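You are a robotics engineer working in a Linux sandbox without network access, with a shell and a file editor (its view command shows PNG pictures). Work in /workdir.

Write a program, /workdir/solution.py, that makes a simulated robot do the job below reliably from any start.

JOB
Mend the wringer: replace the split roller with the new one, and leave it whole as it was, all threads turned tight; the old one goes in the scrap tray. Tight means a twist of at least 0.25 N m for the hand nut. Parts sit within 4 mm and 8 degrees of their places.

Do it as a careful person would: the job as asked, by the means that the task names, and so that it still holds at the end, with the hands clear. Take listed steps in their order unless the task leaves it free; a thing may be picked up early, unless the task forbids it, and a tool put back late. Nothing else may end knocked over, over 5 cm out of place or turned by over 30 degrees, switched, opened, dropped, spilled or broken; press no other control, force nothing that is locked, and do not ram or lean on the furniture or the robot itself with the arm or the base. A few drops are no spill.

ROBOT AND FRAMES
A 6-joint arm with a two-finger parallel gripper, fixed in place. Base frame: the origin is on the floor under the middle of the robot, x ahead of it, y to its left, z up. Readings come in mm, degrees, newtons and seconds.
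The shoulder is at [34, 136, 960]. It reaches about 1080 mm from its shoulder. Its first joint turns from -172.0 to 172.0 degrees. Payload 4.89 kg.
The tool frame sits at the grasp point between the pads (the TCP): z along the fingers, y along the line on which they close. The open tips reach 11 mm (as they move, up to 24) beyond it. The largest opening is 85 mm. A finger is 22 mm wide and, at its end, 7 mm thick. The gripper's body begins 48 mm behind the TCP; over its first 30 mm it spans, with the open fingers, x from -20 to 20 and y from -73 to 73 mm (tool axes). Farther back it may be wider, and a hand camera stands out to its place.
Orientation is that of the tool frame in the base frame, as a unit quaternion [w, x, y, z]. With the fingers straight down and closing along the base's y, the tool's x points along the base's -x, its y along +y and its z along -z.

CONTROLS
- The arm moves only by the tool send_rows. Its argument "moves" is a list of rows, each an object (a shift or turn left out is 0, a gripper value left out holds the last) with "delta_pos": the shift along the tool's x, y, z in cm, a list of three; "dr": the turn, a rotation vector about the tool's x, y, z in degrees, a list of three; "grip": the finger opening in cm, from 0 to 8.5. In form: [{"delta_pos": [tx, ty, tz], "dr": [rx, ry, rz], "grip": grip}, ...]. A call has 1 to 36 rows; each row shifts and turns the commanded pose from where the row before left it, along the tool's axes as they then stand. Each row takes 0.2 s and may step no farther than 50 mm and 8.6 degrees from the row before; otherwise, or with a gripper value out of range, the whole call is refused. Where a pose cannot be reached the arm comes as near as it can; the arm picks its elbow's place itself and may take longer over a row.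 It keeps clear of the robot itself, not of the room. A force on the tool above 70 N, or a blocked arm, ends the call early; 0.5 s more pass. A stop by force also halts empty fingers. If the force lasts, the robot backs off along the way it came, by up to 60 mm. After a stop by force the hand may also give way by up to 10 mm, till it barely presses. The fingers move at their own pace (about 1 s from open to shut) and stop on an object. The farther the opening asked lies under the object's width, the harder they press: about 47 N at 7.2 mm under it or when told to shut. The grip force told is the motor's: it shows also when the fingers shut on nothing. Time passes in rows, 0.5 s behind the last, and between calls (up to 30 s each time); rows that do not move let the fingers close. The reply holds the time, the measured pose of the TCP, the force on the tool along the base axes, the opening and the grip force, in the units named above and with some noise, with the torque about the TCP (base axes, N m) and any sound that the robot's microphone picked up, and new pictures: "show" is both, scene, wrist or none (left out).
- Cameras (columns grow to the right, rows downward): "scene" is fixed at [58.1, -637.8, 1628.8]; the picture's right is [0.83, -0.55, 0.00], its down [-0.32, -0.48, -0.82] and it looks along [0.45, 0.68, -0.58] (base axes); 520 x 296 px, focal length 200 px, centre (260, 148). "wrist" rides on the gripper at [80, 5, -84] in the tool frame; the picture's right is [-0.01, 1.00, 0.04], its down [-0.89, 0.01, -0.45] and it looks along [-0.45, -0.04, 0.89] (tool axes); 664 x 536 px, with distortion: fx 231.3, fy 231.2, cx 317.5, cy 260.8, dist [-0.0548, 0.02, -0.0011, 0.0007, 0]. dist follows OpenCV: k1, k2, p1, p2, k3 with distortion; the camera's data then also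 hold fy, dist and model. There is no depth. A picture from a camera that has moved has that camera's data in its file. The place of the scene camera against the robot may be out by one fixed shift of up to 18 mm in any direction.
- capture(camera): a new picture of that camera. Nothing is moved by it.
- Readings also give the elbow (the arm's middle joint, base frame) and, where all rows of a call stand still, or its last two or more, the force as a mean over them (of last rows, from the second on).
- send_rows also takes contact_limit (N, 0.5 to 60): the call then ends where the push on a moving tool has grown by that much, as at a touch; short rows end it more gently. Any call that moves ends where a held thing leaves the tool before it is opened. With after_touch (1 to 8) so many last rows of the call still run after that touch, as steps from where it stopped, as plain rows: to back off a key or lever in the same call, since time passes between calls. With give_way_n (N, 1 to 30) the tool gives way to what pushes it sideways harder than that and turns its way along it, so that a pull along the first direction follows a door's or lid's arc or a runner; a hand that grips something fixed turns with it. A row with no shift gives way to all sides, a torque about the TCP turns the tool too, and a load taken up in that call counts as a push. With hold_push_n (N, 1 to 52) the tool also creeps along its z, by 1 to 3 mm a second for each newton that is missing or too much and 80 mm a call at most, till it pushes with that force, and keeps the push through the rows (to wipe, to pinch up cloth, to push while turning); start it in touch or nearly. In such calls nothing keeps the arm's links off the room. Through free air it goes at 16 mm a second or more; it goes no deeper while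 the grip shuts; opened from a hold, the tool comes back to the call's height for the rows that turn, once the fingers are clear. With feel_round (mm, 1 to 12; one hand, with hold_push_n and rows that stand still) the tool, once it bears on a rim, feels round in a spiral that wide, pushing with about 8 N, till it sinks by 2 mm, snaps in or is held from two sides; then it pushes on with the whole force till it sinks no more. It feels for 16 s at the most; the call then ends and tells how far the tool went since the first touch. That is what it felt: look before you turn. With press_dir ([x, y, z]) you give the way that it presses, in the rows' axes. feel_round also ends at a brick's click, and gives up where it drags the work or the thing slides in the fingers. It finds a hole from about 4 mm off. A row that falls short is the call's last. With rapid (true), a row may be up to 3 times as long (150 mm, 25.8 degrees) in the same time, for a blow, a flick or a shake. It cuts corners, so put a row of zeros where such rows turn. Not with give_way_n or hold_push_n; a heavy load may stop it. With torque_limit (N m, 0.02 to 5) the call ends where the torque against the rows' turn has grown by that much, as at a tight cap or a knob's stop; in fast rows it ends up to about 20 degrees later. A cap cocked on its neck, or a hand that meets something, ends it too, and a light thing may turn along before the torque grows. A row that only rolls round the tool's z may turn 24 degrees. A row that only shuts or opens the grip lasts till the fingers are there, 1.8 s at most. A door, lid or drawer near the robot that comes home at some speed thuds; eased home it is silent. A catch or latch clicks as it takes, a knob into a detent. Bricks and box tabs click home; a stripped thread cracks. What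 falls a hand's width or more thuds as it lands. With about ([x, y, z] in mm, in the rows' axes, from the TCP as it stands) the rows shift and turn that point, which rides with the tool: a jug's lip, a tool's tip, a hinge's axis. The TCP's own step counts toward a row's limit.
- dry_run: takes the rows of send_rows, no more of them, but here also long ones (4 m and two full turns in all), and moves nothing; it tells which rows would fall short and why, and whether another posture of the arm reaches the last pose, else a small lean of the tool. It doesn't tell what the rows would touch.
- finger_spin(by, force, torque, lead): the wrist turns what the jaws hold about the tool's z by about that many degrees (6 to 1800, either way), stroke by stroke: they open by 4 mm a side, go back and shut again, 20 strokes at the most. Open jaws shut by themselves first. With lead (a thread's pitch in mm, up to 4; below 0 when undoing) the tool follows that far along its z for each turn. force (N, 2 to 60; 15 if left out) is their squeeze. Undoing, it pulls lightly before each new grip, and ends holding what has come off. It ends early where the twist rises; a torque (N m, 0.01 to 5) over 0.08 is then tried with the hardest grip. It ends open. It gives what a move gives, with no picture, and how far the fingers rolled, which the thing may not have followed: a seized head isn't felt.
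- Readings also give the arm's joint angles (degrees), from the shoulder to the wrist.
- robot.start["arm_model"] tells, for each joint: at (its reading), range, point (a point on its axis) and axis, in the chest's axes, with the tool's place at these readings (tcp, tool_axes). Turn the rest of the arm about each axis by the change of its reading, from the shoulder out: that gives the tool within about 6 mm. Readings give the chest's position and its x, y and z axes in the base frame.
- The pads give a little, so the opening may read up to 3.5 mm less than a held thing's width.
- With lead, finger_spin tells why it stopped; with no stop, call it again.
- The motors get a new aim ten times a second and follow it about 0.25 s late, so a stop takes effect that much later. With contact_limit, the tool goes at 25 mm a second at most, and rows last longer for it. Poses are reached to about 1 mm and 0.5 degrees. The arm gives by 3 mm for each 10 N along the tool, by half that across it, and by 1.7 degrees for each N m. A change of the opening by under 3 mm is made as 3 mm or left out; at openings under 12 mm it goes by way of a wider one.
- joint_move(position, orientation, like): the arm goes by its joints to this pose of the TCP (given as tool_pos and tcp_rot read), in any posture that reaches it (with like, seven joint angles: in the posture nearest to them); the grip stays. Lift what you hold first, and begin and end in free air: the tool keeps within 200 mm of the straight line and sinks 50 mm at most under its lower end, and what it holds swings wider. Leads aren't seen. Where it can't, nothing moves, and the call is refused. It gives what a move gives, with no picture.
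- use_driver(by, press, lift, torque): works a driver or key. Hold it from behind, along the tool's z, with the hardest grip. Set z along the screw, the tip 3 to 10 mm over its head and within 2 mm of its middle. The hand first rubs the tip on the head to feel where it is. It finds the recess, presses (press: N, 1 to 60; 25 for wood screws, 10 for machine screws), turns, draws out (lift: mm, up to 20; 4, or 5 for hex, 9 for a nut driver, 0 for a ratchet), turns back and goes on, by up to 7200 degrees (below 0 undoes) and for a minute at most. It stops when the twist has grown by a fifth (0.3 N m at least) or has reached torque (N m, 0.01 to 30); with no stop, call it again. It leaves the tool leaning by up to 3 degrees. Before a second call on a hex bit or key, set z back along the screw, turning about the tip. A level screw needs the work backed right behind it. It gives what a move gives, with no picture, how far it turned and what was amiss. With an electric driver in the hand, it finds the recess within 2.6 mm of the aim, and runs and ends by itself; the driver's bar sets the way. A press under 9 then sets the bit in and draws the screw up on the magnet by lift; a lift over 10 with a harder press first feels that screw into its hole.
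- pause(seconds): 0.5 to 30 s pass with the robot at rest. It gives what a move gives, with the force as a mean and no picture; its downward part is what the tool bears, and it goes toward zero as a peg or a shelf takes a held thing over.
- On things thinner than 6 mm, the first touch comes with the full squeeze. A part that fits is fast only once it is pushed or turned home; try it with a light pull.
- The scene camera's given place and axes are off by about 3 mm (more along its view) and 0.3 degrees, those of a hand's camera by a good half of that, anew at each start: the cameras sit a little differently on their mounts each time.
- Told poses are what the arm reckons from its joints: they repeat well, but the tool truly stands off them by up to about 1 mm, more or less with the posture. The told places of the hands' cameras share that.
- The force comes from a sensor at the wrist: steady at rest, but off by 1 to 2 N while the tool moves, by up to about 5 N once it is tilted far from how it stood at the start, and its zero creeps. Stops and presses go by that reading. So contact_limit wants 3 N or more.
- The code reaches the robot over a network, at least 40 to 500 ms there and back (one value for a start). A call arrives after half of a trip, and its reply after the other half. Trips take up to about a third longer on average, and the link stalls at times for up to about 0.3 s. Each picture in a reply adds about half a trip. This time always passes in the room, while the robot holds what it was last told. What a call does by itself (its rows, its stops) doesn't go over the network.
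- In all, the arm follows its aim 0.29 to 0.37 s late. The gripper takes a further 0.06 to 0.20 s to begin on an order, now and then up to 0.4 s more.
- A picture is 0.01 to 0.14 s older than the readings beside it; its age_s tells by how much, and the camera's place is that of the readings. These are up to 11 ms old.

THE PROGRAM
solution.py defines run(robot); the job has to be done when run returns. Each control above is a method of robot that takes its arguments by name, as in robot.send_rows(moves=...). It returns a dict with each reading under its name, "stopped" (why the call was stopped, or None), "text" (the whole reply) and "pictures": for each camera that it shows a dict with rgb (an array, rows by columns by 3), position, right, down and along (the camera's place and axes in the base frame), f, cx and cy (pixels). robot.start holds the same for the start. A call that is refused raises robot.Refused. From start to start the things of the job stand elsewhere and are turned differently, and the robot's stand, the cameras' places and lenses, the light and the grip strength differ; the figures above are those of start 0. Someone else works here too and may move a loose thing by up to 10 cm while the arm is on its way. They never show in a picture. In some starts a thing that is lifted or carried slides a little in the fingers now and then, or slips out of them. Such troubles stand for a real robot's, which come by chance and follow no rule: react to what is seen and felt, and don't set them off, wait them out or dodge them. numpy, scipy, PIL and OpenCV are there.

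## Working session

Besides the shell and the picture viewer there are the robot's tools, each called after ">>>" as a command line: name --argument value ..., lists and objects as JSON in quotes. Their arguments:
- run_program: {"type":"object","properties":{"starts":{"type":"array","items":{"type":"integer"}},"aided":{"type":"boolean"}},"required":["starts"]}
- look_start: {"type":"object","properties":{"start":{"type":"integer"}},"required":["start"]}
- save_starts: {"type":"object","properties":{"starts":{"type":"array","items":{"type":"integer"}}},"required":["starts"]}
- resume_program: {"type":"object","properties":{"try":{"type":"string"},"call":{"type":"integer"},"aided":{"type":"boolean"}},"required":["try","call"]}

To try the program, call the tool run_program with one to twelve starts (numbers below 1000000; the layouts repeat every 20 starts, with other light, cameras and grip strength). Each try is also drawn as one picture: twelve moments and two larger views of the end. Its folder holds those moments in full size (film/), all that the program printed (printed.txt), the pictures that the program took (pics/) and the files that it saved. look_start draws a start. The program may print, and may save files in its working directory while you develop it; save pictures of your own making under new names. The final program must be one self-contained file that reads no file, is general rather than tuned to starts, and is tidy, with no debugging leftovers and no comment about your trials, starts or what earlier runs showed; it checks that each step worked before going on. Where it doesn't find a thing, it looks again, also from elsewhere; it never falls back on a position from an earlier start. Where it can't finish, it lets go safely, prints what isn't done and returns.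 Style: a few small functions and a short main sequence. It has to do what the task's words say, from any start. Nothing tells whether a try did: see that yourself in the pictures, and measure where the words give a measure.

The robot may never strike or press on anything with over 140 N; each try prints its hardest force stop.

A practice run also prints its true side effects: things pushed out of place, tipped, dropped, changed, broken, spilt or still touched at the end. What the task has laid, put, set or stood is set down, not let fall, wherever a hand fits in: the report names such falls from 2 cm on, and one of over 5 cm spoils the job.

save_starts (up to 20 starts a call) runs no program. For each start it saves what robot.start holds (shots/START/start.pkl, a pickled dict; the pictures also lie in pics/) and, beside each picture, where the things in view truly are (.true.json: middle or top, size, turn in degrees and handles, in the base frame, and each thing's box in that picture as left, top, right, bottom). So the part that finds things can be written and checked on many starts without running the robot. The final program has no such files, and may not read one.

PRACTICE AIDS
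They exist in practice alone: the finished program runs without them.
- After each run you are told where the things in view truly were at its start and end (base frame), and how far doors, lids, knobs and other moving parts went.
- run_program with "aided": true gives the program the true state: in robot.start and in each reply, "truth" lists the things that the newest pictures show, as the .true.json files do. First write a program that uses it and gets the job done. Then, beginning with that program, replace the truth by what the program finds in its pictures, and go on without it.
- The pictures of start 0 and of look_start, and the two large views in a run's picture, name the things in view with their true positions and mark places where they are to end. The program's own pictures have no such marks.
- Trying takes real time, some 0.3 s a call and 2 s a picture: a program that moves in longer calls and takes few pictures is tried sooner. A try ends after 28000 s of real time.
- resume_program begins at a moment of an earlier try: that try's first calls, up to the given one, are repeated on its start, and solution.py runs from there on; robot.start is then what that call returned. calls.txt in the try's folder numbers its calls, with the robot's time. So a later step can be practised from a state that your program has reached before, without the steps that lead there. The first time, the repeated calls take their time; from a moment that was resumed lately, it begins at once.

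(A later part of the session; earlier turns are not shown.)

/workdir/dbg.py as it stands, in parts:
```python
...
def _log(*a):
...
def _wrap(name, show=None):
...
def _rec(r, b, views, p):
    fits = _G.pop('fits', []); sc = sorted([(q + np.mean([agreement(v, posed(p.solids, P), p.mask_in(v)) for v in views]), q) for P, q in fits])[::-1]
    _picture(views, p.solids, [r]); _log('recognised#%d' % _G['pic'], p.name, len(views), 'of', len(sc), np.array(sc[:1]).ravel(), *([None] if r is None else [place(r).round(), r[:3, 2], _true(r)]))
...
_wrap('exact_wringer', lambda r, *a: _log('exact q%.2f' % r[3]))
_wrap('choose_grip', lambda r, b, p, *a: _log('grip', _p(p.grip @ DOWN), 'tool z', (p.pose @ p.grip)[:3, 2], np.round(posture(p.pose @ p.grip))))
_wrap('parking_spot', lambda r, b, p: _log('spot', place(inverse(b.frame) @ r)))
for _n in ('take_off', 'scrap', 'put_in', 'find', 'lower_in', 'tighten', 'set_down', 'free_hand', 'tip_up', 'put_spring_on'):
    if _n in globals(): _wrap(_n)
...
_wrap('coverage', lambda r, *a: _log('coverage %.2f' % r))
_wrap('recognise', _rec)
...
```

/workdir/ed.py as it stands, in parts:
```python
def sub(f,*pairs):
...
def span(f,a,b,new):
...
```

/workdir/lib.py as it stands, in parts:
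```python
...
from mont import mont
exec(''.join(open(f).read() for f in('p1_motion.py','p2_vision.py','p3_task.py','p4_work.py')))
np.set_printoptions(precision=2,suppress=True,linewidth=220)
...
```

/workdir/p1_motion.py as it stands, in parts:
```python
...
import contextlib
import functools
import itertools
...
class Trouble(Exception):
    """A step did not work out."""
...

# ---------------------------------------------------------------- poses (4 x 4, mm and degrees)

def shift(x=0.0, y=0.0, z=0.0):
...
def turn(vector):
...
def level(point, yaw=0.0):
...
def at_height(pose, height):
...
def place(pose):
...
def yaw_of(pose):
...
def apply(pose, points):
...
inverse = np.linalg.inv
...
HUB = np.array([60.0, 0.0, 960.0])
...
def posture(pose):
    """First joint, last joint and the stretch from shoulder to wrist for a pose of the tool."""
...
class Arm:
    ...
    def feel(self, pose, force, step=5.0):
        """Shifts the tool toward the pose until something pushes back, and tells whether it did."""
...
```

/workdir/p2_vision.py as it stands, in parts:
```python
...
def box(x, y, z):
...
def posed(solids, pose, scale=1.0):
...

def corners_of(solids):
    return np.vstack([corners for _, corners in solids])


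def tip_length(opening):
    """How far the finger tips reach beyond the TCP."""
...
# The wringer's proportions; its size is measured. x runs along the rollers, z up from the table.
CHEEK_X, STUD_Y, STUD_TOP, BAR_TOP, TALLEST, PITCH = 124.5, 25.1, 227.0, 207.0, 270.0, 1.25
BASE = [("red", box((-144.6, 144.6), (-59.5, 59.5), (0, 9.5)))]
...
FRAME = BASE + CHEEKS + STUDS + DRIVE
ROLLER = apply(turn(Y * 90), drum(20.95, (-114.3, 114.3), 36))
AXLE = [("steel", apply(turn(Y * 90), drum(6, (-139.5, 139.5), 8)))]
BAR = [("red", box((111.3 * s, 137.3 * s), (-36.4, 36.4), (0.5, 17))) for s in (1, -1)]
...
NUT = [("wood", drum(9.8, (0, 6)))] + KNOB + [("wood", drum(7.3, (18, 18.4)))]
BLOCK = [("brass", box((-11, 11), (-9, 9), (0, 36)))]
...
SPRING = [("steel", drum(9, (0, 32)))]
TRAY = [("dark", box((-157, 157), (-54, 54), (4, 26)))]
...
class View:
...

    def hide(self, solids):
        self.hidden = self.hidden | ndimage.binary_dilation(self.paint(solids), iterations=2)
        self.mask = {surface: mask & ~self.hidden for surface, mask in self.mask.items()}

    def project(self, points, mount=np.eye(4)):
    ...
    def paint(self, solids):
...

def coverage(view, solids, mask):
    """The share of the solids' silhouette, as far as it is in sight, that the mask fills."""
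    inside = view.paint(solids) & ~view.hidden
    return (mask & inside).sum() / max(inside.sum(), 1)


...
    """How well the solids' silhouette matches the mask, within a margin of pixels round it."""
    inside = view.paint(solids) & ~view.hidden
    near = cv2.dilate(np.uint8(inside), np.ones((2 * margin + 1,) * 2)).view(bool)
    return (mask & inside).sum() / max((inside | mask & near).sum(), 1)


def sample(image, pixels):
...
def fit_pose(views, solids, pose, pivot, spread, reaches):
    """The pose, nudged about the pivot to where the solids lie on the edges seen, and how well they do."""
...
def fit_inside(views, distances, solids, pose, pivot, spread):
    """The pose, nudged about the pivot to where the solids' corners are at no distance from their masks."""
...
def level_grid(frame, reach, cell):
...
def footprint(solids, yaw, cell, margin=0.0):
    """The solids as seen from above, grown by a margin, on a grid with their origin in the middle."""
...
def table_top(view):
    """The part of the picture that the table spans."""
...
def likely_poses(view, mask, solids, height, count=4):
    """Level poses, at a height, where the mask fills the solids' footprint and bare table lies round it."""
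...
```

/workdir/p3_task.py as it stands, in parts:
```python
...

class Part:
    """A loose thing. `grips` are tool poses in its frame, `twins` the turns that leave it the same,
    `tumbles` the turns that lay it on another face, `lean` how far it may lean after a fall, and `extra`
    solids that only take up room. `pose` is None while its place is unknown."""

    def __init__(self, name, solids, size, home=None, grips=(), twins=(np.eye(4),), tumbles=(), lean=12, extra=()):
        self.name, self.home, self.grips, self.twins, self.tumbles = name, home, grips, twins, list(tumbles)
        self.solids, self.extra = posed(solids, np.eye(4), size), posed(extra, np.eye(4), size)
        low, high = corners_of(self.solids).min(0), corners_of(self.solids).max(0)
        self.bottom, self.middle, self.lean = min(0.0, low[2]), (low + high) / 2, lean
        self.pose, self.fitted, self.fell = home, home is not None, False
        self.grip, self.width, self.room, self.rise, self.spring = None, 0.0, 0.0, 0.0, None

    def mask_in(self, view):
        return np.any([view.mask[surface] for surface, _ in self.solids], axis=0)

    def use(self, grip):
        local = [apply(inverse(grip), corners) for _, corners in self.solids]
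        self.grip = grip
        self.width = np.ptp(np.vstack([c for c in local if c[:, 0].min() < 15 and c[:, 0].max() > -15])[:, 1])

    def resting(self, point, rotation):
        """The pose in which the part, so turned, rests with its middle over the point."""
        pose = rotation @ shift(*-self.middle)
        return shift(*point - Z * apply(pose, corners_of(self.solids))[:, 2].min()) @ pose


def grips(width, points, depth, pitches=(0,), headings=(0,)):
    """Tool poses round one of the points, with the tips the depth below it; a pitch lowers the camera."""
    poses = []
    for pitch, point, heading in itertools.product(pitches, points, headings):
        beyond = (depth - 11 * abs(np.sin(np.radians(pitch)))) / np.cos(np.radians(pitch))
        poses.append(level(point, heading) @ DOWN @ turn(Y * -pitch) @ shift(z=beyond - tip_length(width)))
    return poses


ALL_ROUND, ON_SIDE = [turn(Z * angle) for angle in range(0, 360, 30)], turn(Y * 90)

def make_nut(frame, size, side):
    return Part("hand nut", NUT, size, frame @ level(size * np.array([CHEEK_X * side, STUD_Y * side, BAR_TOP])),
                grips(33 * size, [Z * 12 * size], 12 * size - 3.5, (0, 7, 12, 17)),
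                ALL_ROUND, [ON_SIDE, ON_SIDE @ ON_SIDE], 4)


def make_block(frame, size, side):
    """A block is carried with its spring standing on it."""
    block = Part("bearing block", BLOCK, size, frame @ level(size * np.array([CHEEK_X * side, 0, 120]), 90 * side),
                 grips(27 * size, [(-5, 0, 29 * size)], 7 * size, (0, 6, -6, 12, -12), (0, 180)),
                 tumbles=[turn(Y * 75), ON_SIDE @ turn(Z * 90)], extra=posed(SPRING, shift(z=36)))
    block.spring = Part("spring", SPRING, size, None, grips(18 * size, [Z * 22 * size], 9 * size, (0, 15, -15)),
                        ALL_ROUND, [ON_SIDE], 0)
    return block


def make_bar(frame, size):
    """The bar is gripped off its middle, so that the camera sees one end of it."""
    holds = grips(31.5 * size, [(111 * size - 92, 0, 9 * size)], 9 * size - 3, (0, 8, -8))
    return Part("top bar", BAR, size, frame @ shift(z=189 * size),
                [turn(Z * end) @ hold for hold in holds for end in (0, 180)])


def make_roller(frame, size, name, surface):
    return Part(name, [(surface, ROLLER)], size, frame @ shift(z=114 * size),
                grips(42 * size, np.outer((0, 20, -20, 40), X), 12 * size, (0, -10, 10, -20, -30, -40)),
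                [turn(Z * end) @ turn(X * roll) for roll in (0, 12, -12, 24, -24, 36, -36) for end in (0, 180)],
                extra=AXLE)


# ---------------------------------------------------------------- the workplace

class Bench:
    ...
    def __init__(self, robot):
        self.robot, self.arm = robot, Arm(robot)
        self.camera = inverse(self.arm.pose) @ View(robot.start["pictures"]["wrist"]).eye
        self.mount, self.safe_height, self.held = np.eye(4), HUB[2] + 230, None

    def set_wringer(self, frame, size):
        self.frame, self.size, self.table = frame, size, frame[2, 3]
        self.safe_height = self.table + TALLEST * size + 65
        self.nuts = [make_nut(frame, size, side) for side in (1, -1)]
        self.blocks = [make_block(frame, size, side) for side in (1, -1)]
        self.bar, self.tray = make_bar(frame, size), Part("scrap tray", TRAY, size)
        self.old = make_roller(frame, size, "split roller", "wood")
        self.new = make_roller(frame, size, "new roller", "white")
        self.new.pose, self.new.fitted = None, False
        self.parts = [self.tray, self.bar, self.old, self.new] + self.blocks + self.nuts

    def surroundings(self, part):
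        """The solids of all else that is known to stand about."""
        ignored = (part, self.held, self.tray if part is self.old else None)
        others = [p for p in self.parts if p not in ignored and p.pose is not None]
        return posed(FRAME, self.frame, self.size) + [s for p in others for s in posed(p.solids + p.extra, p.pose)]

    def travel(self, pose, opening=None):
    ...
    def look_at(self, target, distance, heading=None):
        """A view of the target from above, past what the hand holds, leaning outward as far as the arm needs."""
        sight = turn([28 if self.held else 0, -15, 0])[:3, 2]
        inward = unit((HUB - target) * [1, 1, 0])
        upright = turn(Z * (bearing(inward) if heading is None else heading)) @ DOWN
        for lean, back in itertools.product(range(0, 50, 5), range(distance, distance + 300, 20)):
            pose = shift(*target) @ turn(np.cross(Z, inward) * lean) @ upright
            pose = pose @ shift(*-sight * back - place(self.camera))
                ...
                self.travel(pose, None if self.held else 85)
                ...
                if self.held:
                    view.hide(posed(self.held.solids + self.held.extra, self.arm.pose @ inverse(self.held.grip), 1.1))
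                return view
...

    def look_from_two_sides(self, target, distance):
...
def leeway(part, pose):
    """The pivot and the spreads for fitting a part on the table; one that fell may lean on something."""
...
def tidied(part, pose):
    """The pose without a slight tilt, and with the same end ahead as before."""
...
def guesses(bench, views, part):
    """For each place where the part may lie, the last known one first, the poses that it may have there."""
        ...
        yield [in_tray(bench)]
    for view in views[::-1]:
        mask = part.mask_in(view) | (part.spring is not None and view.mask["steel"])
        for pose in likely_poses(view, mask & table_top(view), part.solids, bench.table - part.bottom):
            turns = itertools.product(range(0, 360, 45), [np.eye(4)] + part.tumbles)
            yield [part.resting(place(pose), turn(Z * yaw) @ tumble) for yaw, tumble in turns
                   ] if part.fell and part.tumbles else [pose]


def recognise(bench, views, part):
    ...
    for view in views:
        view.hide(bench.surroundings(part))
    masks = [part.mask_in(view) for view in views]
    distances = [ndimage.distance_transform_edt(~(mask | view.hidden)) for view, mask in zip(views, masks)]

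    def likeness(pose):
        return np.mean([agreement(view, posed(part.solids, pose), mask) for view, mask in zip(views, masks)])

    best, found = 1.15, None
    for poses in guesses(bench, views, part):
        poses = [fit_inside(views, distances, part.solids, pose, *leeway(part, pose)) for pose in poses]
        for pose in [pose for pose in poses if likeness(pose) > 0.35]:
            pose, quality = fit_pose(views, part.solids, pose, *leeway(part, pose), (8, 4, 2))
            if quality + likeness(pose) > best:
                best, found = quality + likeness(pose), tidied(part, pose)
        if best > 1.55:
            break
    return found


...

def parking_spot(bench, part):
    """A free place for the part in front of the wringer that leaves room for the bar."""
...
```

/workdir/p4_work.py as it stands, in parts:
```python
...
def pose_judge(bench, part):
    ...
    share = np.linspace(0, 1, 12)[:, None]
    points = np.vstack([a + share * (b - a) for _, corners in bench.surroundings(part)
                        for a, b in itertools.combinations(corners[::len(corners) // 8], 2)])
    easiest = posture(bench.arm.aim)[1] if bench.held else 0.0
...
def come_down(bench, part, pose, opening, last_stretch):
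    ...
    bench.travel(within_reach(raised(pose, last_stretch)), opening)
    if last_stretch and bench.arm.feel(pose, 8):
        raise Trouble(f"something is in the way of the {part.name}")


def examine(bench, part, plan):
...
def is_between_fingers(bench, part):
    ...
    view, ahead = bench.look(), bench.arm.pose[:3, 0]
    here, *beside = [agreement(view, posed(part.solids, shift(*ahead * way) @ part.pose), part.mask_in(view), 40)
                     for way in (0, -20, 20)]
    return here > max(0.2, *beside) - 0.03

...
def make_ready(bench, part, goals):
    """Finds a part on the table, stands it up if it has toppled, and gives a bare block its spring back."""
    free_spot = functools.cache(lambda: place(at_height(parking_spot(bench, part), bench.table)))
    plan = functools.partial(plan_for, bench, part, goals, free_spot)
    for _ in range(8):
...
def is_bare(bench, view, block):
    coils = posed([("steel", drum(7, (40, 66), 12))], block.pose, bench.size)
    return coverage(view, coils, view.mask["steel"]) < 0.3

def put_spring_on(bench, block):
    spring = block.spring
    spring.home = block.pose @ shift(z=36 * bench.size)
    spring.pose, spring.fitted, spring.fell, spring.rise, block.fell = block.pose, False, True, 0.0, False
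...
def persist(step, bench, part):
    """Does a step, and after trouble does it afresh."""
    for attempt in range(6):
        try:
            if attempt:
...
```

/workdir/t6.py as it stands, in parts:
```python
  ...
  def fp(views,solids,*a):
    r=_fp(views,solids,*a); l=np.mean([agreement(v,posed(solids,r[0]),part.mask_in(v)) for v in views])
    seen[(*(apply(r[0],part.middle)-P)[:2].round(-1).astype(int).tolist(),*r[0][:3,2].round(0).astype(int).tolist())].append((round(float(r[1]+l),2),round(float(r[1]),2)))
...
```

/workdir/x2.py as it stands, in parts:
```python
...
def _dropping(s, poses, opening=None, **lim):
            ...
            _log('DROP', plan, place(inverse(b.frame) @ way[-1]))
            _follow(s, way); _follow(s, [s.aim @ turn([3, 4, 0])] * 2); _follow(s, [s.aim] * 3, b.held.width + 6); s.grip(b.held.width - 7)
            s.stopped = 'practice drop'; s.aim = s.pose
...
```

View /workdir/v/a.png

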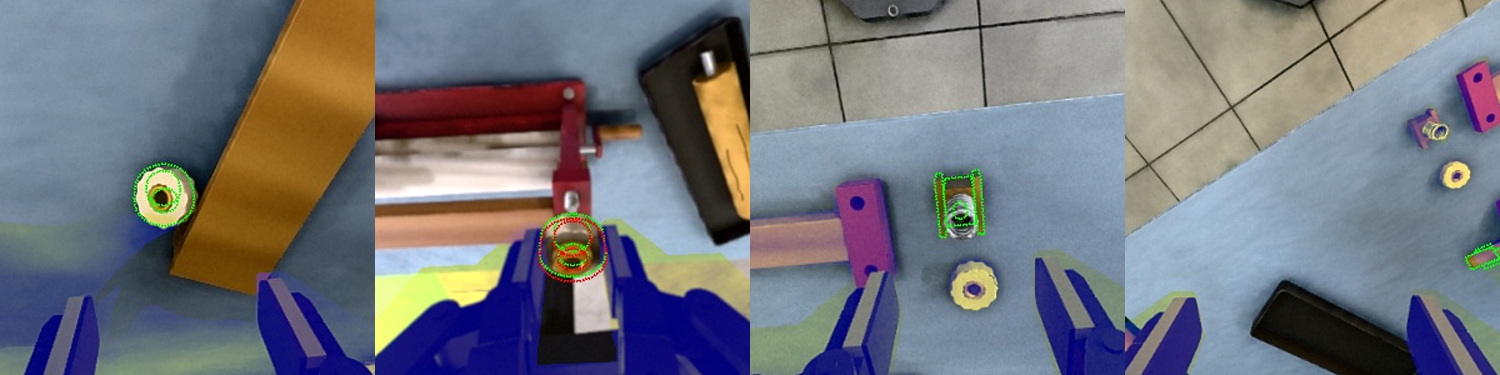

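```bash
cd /workdir && python3 - <<'E'
from ed import *
sub('p2_vision.py','''    inside = view.paint(solids) & ~view.hidden
    near = cv2.dilate(np.uint8(inside), np.ones((2 * margin + 1,) * 2)).view(bool)
    return (mask & inside).sum() / max((inside | mask & near).sum(), 1)''','''    inside = view.paint(solids)
    near = cv2.dilate(np.uint8(inside), np.ones((2 * margin + 1,) * 2)).view(bool)
    return (mask & inside).sum() / max((inside & ~view.hidden | mask & near).sum(), 0.5 * inside.sum(), 1)''',
'''    def hide(self, solids):
        self.hidden = self.hidden | ndimage.binary_dilation(self.paint(solids), iterations=2)
''','''    def hide(self, solids):
        self.hidden = self.hidden | ndimage.binary_dilation(self.paint(solids), iterations=2)
''')
span('p3_task.py','def parking_spot(',None,'''def parking_spot(bench, part, berth=None):
    """A free place for the part near its berth, which is a place before the wringer and the room wanted round it."""
    cell = 5
    grid = level_grid(bench.frame, 500, cell)
    x, y, _ = np.moveaxis(level_grid(np.eye(4), 500, cell), 2, 0)
    views = bench.look_from_two_sides(apply(bench.frame, [0, -190, 0]), 420)
    free = np.any([sample(view.mask["table"], view.project(grid)) > 0.5 for view in views], axis=0)
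    free = ndimage.binary_closing(free)
    for thing in [bench.bar, part] if bench.bar.fitted and part in bench.nuts else [part]:
        home, (wish_x, wish_y, enough) = inverse(bench.frame) @ thing.home, berth or thing.berth
        outline = footprint(thing.solids, yaw_of(home), cell)
        room = ndimage.distance_transform_edt(cv2.erode(np.uint8(free), np.uint8(outline))) * cell
        merit = np.minimum(room, enough) - np.hypot(x - wish_x, y - wish_y) / 15
        best = np.unravel_index(np.argmax(np.where(y < -120, merit, -np.inf)), x.shape)
        if room[best] < 12:
            raise Trouble(f"there is no room for the {thing.name}")
        reach = np.ptp(apply(home, corners_of(thing.solids)), axis=0) / 2
        free &= (abs(x - x[best]) > reach[0]) | (abs(y - y[best]) > reach[1])
    return level(grid[best] - Z * part.bottom, yaw_of(part.home))
''')
span('p3_task.py','class Part:','def grips(','''@dataclasses.dataclass(eq=False)
class Part:
    """A loose thing: what it is like, and what is known of its state."""
    name: str
    solids: list
    home: np.ndarray = None         # its pose in the wringer
    grips: list = ()                # tool poses in its frame, the best first
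    twins: list = (np.eye(4),)      # turns that leave it the same
    tumbles: list = ()              # turns that lay it on another face
    lean: float = 12.0              # how far it may lean after a fall
    extra: list = ()                # solids that only take up room
    berth: tuple = (0, -220, 35)    # where to park it, in the wringer's frame, and the room wanted round it
    spring: "Part" = None           # what stands on it
    fell: bool = False
    rise: float = 0.0               # how far above its home it rests
    grip: np.ndarray = None         # the grip chosen, its width there, and the room left for the hand
    width: float = 0.0
    room: float = 0.0

    def __post_init__(self):
        low, high = corners_of(self.solids).min(0), corners_of(self.solids).max(0)
        self.bottom, self.middle = min(0.0, low[2]), (low + high) / 2
        self.pose, self.fitted = self.home, self.home is not None
        self.bulk = [*self.solids, *self.extra]

    def mask_in(self, view):
        return np.any([view.mask[surface] for surface, _ in self.solids], axis=0)

    def use(self, grip):
        local = [apply(inverse(grip), corners) for _, corners in self.solids]
        self.grip = grip
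        self.width = np.ptp(np.vstack([c for c in local if c[:, 0].min() < 15 and c[:, 0].max() > -15])[:, 1])

    def resting(self, point, rotation):
        """The pose in which the part, so turned, rests with its middle over the point."""
        pose = rotation @ shift(*-self.middle)
        return shift(*point - Z * apply(pose, corners_of(self.solids))[:, 2].min()) @ pose


''')
span('p3_task.py','def make_nut(','# -------','''def make_nut(frame, size, side):
    home = frame @ level(size * np.array([CHEEK_X * side, STUD_Y * side, BAR_TOP]))
    holds = grips(33 * size, [Z * 12 * size], 12 * size - 3.5, (0, 7, 12, 17))
    return Part("hand nut", scaled(NUT, size), home, holds, ALL_ROUND, [ON_SIDE, ON_SIDE @ ON_SIDE], lean=4,
                berth=(130 * side, -125, 25))


def make_block(frame, size, side):
    """A block is carried with its spring standing on it."""
    holds = grips(18 * size, [Z * 22 * size], 9 * size, (0, 15, -15))
    spring = Part("spring", scaled(SPRING, size), None, holds, ALL_ROUND, [ON_SIDE], lean=0)
    home = frame @ level(size * np.array([CHEEK_X * side, 0, 120]), 90 * side)
    holds = grips(27 * size, [(-5, 0, 29 * size)], 7 * size, (0, 6, -6, 12, -12), (0, 180))
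    return Part("bearing block", scaled(BLOCK, size), home, holds, tumbles=[turn(Y * 75), ON_SIDE @ turn(Z * 90)],
                extra=posed(spring.solids, shift(z=BLOCK_TOP * size)), berth=(45 * side, -130, 25), spring=spring)


def make_bar(frame, size):
    """The bar is gripped off its middle, so that the camera sees one end of it."""
    holds = grips(31.5 * size, [(111 * size - 92, 0, 9 * size)], 9 * size - 3, (0, 8, -8))
    return Part("top bar", scaled(BAR, size), frame @ shift(z=189 * size),
                [turn(Z * end) @ hold for hold in holds for end in (0, 180)])


def make_roller(frame, size, name, surface):
    holds = grips(42 * size, np.outer((0, 20, -20, 40), X), 12 * size, (0, -10, 10, -20, -30, -40))
    twins = [turn(Z * end) @ turn(X * roll) for roll in (0, 12, -12, 24, -24, 36, -36) for end in (0, 180)]
    return Part(name, [(surface, ROLLER * size)], frame @ shift(z=114 * size), holds, twins, extra=scaled(AXLE, size))


''')
sub('p3_task.py','Part("scrap tray", TRAY, size)','Part("scrap tray", scaled(TRAY, size))',
'''        others = [p for p in self.parts if p not in ignored and p.pose is not None]
        return posed(FRAME, self.frame, self.size) + [s for p in others for s in posed(p.solids + p.extra, p.pose)]
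''','''        others = [p for p in self.parts if p not in ignored and p.pose is not None]
        return posed(FRAME, self.frame, self.size) + [solid for p in others for solid in posed(p.bulk, p.pose)]
''','posed(self.held.solids + self.held.extra,','posed(self.held.bulk,',
'''        self.mount, self.safe_height, self.held = np.eye(4), HUB[2] + 230, None
''','''        self.mount, self.safe_height, self.held, self.snags = np.eye(4), HUB[2] + 230, None, []
''','''    """A free place for the part near its berth, which is a place before the wringer and the room wanted round it."""''',
'''    """A free place for the part near its berth; a nut leaves room for the bar."""''')
sub('p2_vision.py','''def corners_of(''','''def scaled(solids, size):
    return posed(solids, np.eye(4), size)


def corners_of(''','CHEEK_X, STUD_Y, STUD_TOP, BAR_TOP, TALLEST, PITCH = 124.5, 25.1, 227.0, 207.0, 270.0, 1.25','CHEEK_X, STUD_Y, STUD_TOP, BAR_TOP, BLOCK_TOP, TALLEST, PITCH = 124.5, 25.1, 227.0, 207.0, 36.0, 270.0, 1.25')
sub('p1_motion.py','import functools','import dataclasses\nimport functools')
sub('p4_work.py','for _, corners in bench.surroundings(part)\n','for _, corners in bench.surroundings(part) + bench.snags\n',
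'''    if last_stretch and bench.arm.feel(pose, 8):
''','''    if last_stretch and bench.arm.feel(pose, 8):
        tips = [bench.arm.pose @ shift(0, side * (opening / 2 + 4), tip_length(opening)) for side in (1, -1)]
        bench.snags += [("unknown", apply(tip, box((-9, 9), (-3, 3), (-5, 0)))) for tip in tips]
''','''    """Does a step, and after trouble does it afresh."""
''','''    """Does a step, and after trouble does it afresh."""
    bench.snags = []
''','''    free_spot = functools.cache(lambda: place(at_height(parking_spot(bench, part), bench.table)))
''','''    free_spot = functools.cache(lambda: place(parking_spot(bench, part, (-230, -170, 70))))
''','block.pose @ shift(z=36 * bench.size)','block.pose @ shift(z=BLOCK_TOP * bench.size)')
sub('p3_task.py','''    masks = [part.mask_in(view) for view in views]
    distances = [ndimage.distance_transform_edt(~(mask | view.hidden)) for view, mask in zip(views, masks)]

    def likeness(pose):
        return np.mean([agreement(view, posed(part.solids, pose), mask) for view, mask in zip(views, masks)])

    best, found = 1.15, None
    for poses in guesses(bench, views, part):
        poses = [fit_inside(views, distances, part.solids, pose, *leeway(part, pose)) for pose in poses]
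        for pose in [pose for pose in poses if likeness(pose) > 0.35]:
            pose, quality = fit_pose(views, part.solids, pose, *leeway(part, pose), (8, 4, 2))
            if quality + likeness(pose) > best:
                best, found = quality + likeness(pose), tidied(part, pose)
        if best > 1.55:
''','''    distances = [ndimage.distance_transform_edt(~(mask_of(view, part.solids) | view.hidden)) for view in views]
    best, found = 1.2 if part.tumbles else 1.3, None
    for poses in guesses(bench, views, part):
        poses = [fit_inside(views, distances, part.solids, pose, *leeway(part, pose)) for pose in poses]
        for pose in [pose for pose in poses if likeness(views, part, pose) > 0.35]:
            pose, quality = fit_pose(views, part.solids, pose, *leeway(part, pose), (8, 4, 2))
            if (score := quality + likeness(views, part, pose)) > best:
                best, found = score, tidied(part, pose)
        if best > 1.55:
''','''    def mask_in(self, view):
        return np.any([view.mask[surface] for surface, _ in self.solids], axis=0)

''','','''        mask = part.mask_in(view) | (part.spring is not None and view.mask["steel"])
        for pose in likely_poses(view, mask & table_top(view), part.solids, bench.table - part.bottom):
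            turns = itertools.product(range(0, 360, 45), [np.eye(4)] + part.tumbles)
            yield [part.resting(place(pose), turn(Z * yaw) @ tumble) for yaw, tumble in turns
                   ] if part.fell and part.tumbles else [pose]
''','''        mask = mask_of(view, part.bulk if part.spring else part.solids) & table_top(view)
        for pose in likely_poses(view, mask, part.solids, bench.table - part.bottom):
            yield [part.resting(place(pose), way) for way in ways] if part.fell and part.tumbles else [pose]


def likeness(views, part, pose, margin=20):
    """How well the part's silhouette at the pose agrees with the views; a block may or may not bear its spring."""
    return max(np.mean([agreement(view, posed(solids, pose), margin) for view in views])
               for solids in [part.solids] + [part.bulk] * bool(part.spring))
''','''    for view in views[::-1]:
''','''    ways = [turn(Z * yaw) @ tumble for yaw in range(0, 360, 45) for tumble in (np.eye(4), *part.tumbles)]
    for view in views[::-1]:
''')
sub('p2_vision.py','''def agreement(view, solids, mask, margin=20):
    """How well the solids' silhouette matches the mask, within a margin of pixels round it."""
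    inside = view.paint(solids)
''','''def mask_of(view, solids):
    return np.any([view.mask[surface] for surface in {surface for surface, _ in solids}], axis=0)


def agreement(view, solids, margin):
    """How well the solids' silhouette matches their surfaces in the view, within a margin of pixels round it."""
    inside, mask = view.paint(solids), mask_of(view, solids)
''','''def coverage(view, solids, mask):
    """The share of the solids' silhouette, as far as it is in sight, that the mask fills."""
    inside = view.paint(solids) & ~view.hidden
    return (mask & inside).sum() / max(inside.sum(), 1)


''','')
sub('p4_work.py','''    here, *beside = [agreement(view, posed(part.solids, shift(*ahead * way) @ part.pose), part.mask_in(view), 40)
                     for way in (0, -20, 20)]
''','''    here, *beside = [likeness([view], part, shift(*ahead * way) @ part.pose, 40) for way in (0, -20, 20)]
''','return coverage(view, coils, view.mask["steel"]) < 0.3','return agreement(view, coils, 0) < 0.3')
sub('dbg.py',"q + np.mean([agreement(v, posed(p.solids, P), p.mask_in(v)) for v in views])","q + likeness(views, p, P)",
"_wrap('agreement', lambda r, v, s, m, g=20: g > 20 and _log('agreement %.2f' % r))","_wrap('likeness', lambda r, v, s, m, g=20: g > 20 and _log('agreement %.2f' % r))",
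"_wrap('coverage', lambda r, *a: _log('coverage %.2f' % r))","_wrap('agreement', lambda r, v, s, g: g == 0 and _log('coverage %.2f' % r))",
"lambda r, b, p: _log('spot'","lambda r, b, p, *a: _log('spot'","np.round(posture(p.pose @ p.grip))))","np.round(posture(p.pose @ p.grip)), 'room %.0f' % p.room))")
sub('t6.py',"l=np.mean([agreement(v,posed(solids,r[0]),part.mask_in(v)) for v in views])","l=likeness(views,part,r[0])")
sub('x2.py','turn([3, 4, 0])','turn([1, 2, 0])')
E
python3 t6.py | grep -A1 "^0" | grep -v "^--" | paste - - | cut -c1-140
```

```text
019_start4 bearing block	  -> (array([ 0.2, -1.5, -1.5]), array([-0.65, -0.64,  0.41])) 6.2s
019_start7 hand nut	  -> (array([-0.3,  1. ,  1.5]), array([-0.28,  0.96, -0.01])) 2.5s
019_start10 new roller	  -> (array([-0.1, -0.3,  1.3]), array([0., 0., 1.])) 0.7s
019_start2 bearing block	  -> (array([ 1.2,  0.7, -1.8]), array([0.61, 0.7 , 0.38])) 2.9s
019_start4 spring	  -> (array([0.4, 2.2, 0.9]), array([-1.  ,  0.05,  0.  ])) 0.9s
019_start11 new roller	  -> (array([ 55.8,  40.8, -32.5]), array([0.45, 0.06, 0.89])) 1.7s
019_start1 spring	  -> None 3.2s
019_start1 spring	  -> (array([ 2.2, -0.7, -1.7]), array([-0.57,  0.82, -0.  ])) 2.7s
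019_start6 hand nut	  -> (array([ 0.9,  0.7, -0.7]), array([ 0.14,  0.12, -0.98])) 2.5s
```

```bash
cd /workdir && cat build.sh && wc -l p*.py dbg.py && cat p1_motion.py
```

```text
#!/bin/sh
cd /workdir; cat p1_motion.py p2_vision.py p3_task.py p4_work.py > solution.py
for f in "$@"; do cat $f.py >> solution.py; done
python3 -m py_compile solution.py && wc -l solution.py
  192 p1_motion.py
  339 p2_vision.py
  195 p3_old.py
  279 p3_task.py
  279 p4_old.py
  442 p4_work.py
    5 plans.py
   96 dbg.py
 1827 total
"""Mends the wringer: takes it apart, swaps the split roller for the new one, builds it up again."""
import contextlib
import dataclasses
import functools
import itertools

import cv2
import numpy as np
from scipy import ndimage
from scipy.optimize import least_squares, minimize
from scipy.spatial import ConvexHull
from scipy.spatial.transform import Rotation

X, Y, Z = np.eye(3)


class Trouble(Exception):
    """A step did not work out."""


class Defeat(Exception):
    """A step did not work out, however often it was tried."""


# ---------------------------------------------------------------- poses (4 x 4, mm and degrees)

def shift(x=0.0, y=0.0, z=0.0):
    pose = np.eye(4)
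    pose[:3, 3] = x, y, z
    return pose


def turn(vector):
    pose = np.eye(4)
    pose[:3, :3] = cv2.Rodrigues(np.radians(np.asarray(vector, float)))[0]
    return pose


def level(point, yaw=0.0):
    return shift(*point) @ turn(Z * yaw)


def raised(pose, height):
    return shift(z=height) @ pose


def at_height(pose, height):
    return raised(pose, height - pose[2, 3])


def place(pose):
    return pose[:3, 3]


def unit(vector):
    return vector / length(vector)


def bearing(vector):
    return np.degrees(np.arctan2(vector[1], vector[0]))


def yaw_of(pose):
    return bearing(pose[:3, 0])


def is_upright(pose):
    return pose[2, 2] > 0.7


def wrap(angle, period=360.0):
    return (angle + period / 2) % period - period / 2


def rotation_of(pose):
    return Rotation.from_matrix(pose[:3, :3]).as_rotvec(degrees=True)


def apply(pose, points):
    return np.asarray(points) @ pose[:3, :3].T + pose[:3, 3]


inverse = np.linalg.inv
length = np.linalg.norm
DOWN = turn(X * 180)


# ---------------------------------------------------------------- the arm

HUB = np.array([60.0, 0.0, 960.0])
SIDE_OFFSET, WRIST_LINK, HAND_LENGTH = 134.0, 100.0, 242.0
SHORTEST_STRETCH, LONGEST_STRETCH, ROLL_LIMIT, MAST_SWING = 220.0, 810.0, 171.0, -108.0


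def posture(pose):
    """First joint, last joint and the stretch from shoulder to wrist for a pose of the tool."""
    x, _, z, tcp = pose[:3].T
    wrist = tcp - HAND_LENGTH * z - HUB
    swing = bearing(wrist) - np.degrees(np.arcsin(min(1.0, SIDE_OFFSET / length(wrist[:2]))))
    side = turn(Z * swing)[:3, 1]
    link = unit(np.cross(z, side))
    roll = np.degrees(np.arctan2(np.cross(x, link) @ z, -link @ x))
    return swing, roll, length(wrist - SIDE_OFFSET * side - WRIST_LINK * link)


def reachable(*poses):
    return all(swing > MAST_SWING and abs(roll) < ROLL_LIMIT and SHORTEST_STRETCH < stretch < LONGEST_STRETCH
               for swing, roll, stretch in map(posture, poses))


def within_reach(pose):
    """The pose, drawn toward the robot as far as the arm needs."""
    inward = unit((HUB - place(pose)) * [1, 1, 0])
    nearer = (shift(*inward * distance) @ pose for distance in range(0, 400, 4))
    return next((p for p in nearer if posture(p)[2] < LONGEST_STRETCH), pose)


def between(start, end, step, angle):
    """Poses along a straight line, turning about the vertical the way the last joint allows."""
    (swing0, roll0, _), (swing1, roll1, _) = posture(start), posture(end)
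    by_joints = (swing1 - roll1) - (swing0 - roll0)
    spin = by_joints + wrap(yaw_of(end) - yaw_of(start) - by_joints)
    lean = rotation_of(inverse(turn(Z * spin) @ start) @ end)
    way = place(end) - place(start)
    count = int(max(length(way) / step, (abs(spin) + length(lean)) / angle)) + 1
    poses = []
    for share in np.arange(1, count + 1) / count:
        poses.append(turn(Z * spin * share) @ start @ turn(lean * share))
        poses[-1][:3, 3] = place(start) + way * share
    return poses


class Arm:
    """Moves the tool in the base frame; `aim` follows the commanded pose, `pose` the measured one."""

    def __init__(self, robot):
        self.robot = robot
        self.read(robot.start)
        self.aim = self.pose

    def read(self, reply):
        self.pose = shift(*reply["tool_pos"])
        self.pose[:3, :3] = Rotation.from_quat(np.roll(reply["tcp_rot"], -1)).as_matrix()
        self.force, self.torque = np.array(reply["wrist_force"]), np.array(reply["ft_torque"])
        self.width = reply["width"]
        self.stopped = reply["stopped"] or ("out of reach" in reply["text"] and "out of reach")

    def follow(self, poses, opening=None, **limits):
        """Sends the poses as rows and tells whether they all ran."""
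        for first in range(0, len(poses), 36):
            chunk = poses[first:first + 36]
            steps = [inverse(a) @ b for a, b in zip([self.aim] + chunk, chunk)]
            rows = [{"delta_pos": (place(s) / 10).tolist(), "dr": rotation_of(s).tolist()} for s in steps]
            if opening is not None:
                rows[0]["grip"] = min(opening, 85) / 10
            self.read(self.robot.send_rows(moves=rows, **limits))
            if self.stopped:
                self.aim = self.pose
                return False
            self.aim = chunk[-1]
        return True

    def move(self, *stations, opening=None):
        """A move through free air; what is measured at its end keeps `aim` from drifting."""
        far = length(place(stations[-1]) - place(self.aim)) > 150
        poses = [self.aim]
        for station in stations:
            for pose in [within_reach(p) for p in between(poses[-1], station, 42.0, 8.0)[:-1]] + [station] * 2:
                poses += between(poses[-1], pose, 48.0, 8.5)
        if not self.follow(poses[1:], opening):
            raise Trouble(f"a move was stopped ({self.stopped})")
        error = inverse(self.aim) @ self.pose
        self.aim = self.aim @ shift(*place(error) * (0.7 if far else 0.4)) @ turn(rotation_of(error) * 0.25)

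    def travel(self, pose, height, opening=None):
        """Up to the height, across, and down to the pose."""
        if length((place(pose) - place(self.aim))[:2]) < 12 and length(rotation_of(inverse(pose) @ self.aim)) < 8:
            return self.move(pose, opening=opening)
        over = [within_reach(at_height(p, height)) for p in (self.aim, pose) if p[2, 3] < height]
        self.move(*over, pose, opening=opening)

    def feel(self, pose, force, step=5.0):
        """Shifts the tool toward the pose until something pushes back, and tells whether it did."""
        start, way = self.aim, place(pose) - place(self.aim)
        if self.follow(between(start, shift(*way) @ start, step, 2.0), contact_limit=force):
            return False
        self.aim = shift(*unit(way) * (unit(way) @ (place(self.pose) - place(start)))) @ start
        return True

    def grip(self, opening):
        self.read(self.robot.send_rows(moves=[{"grip": min(opening, 85) / 10}]))
        return self.width
```

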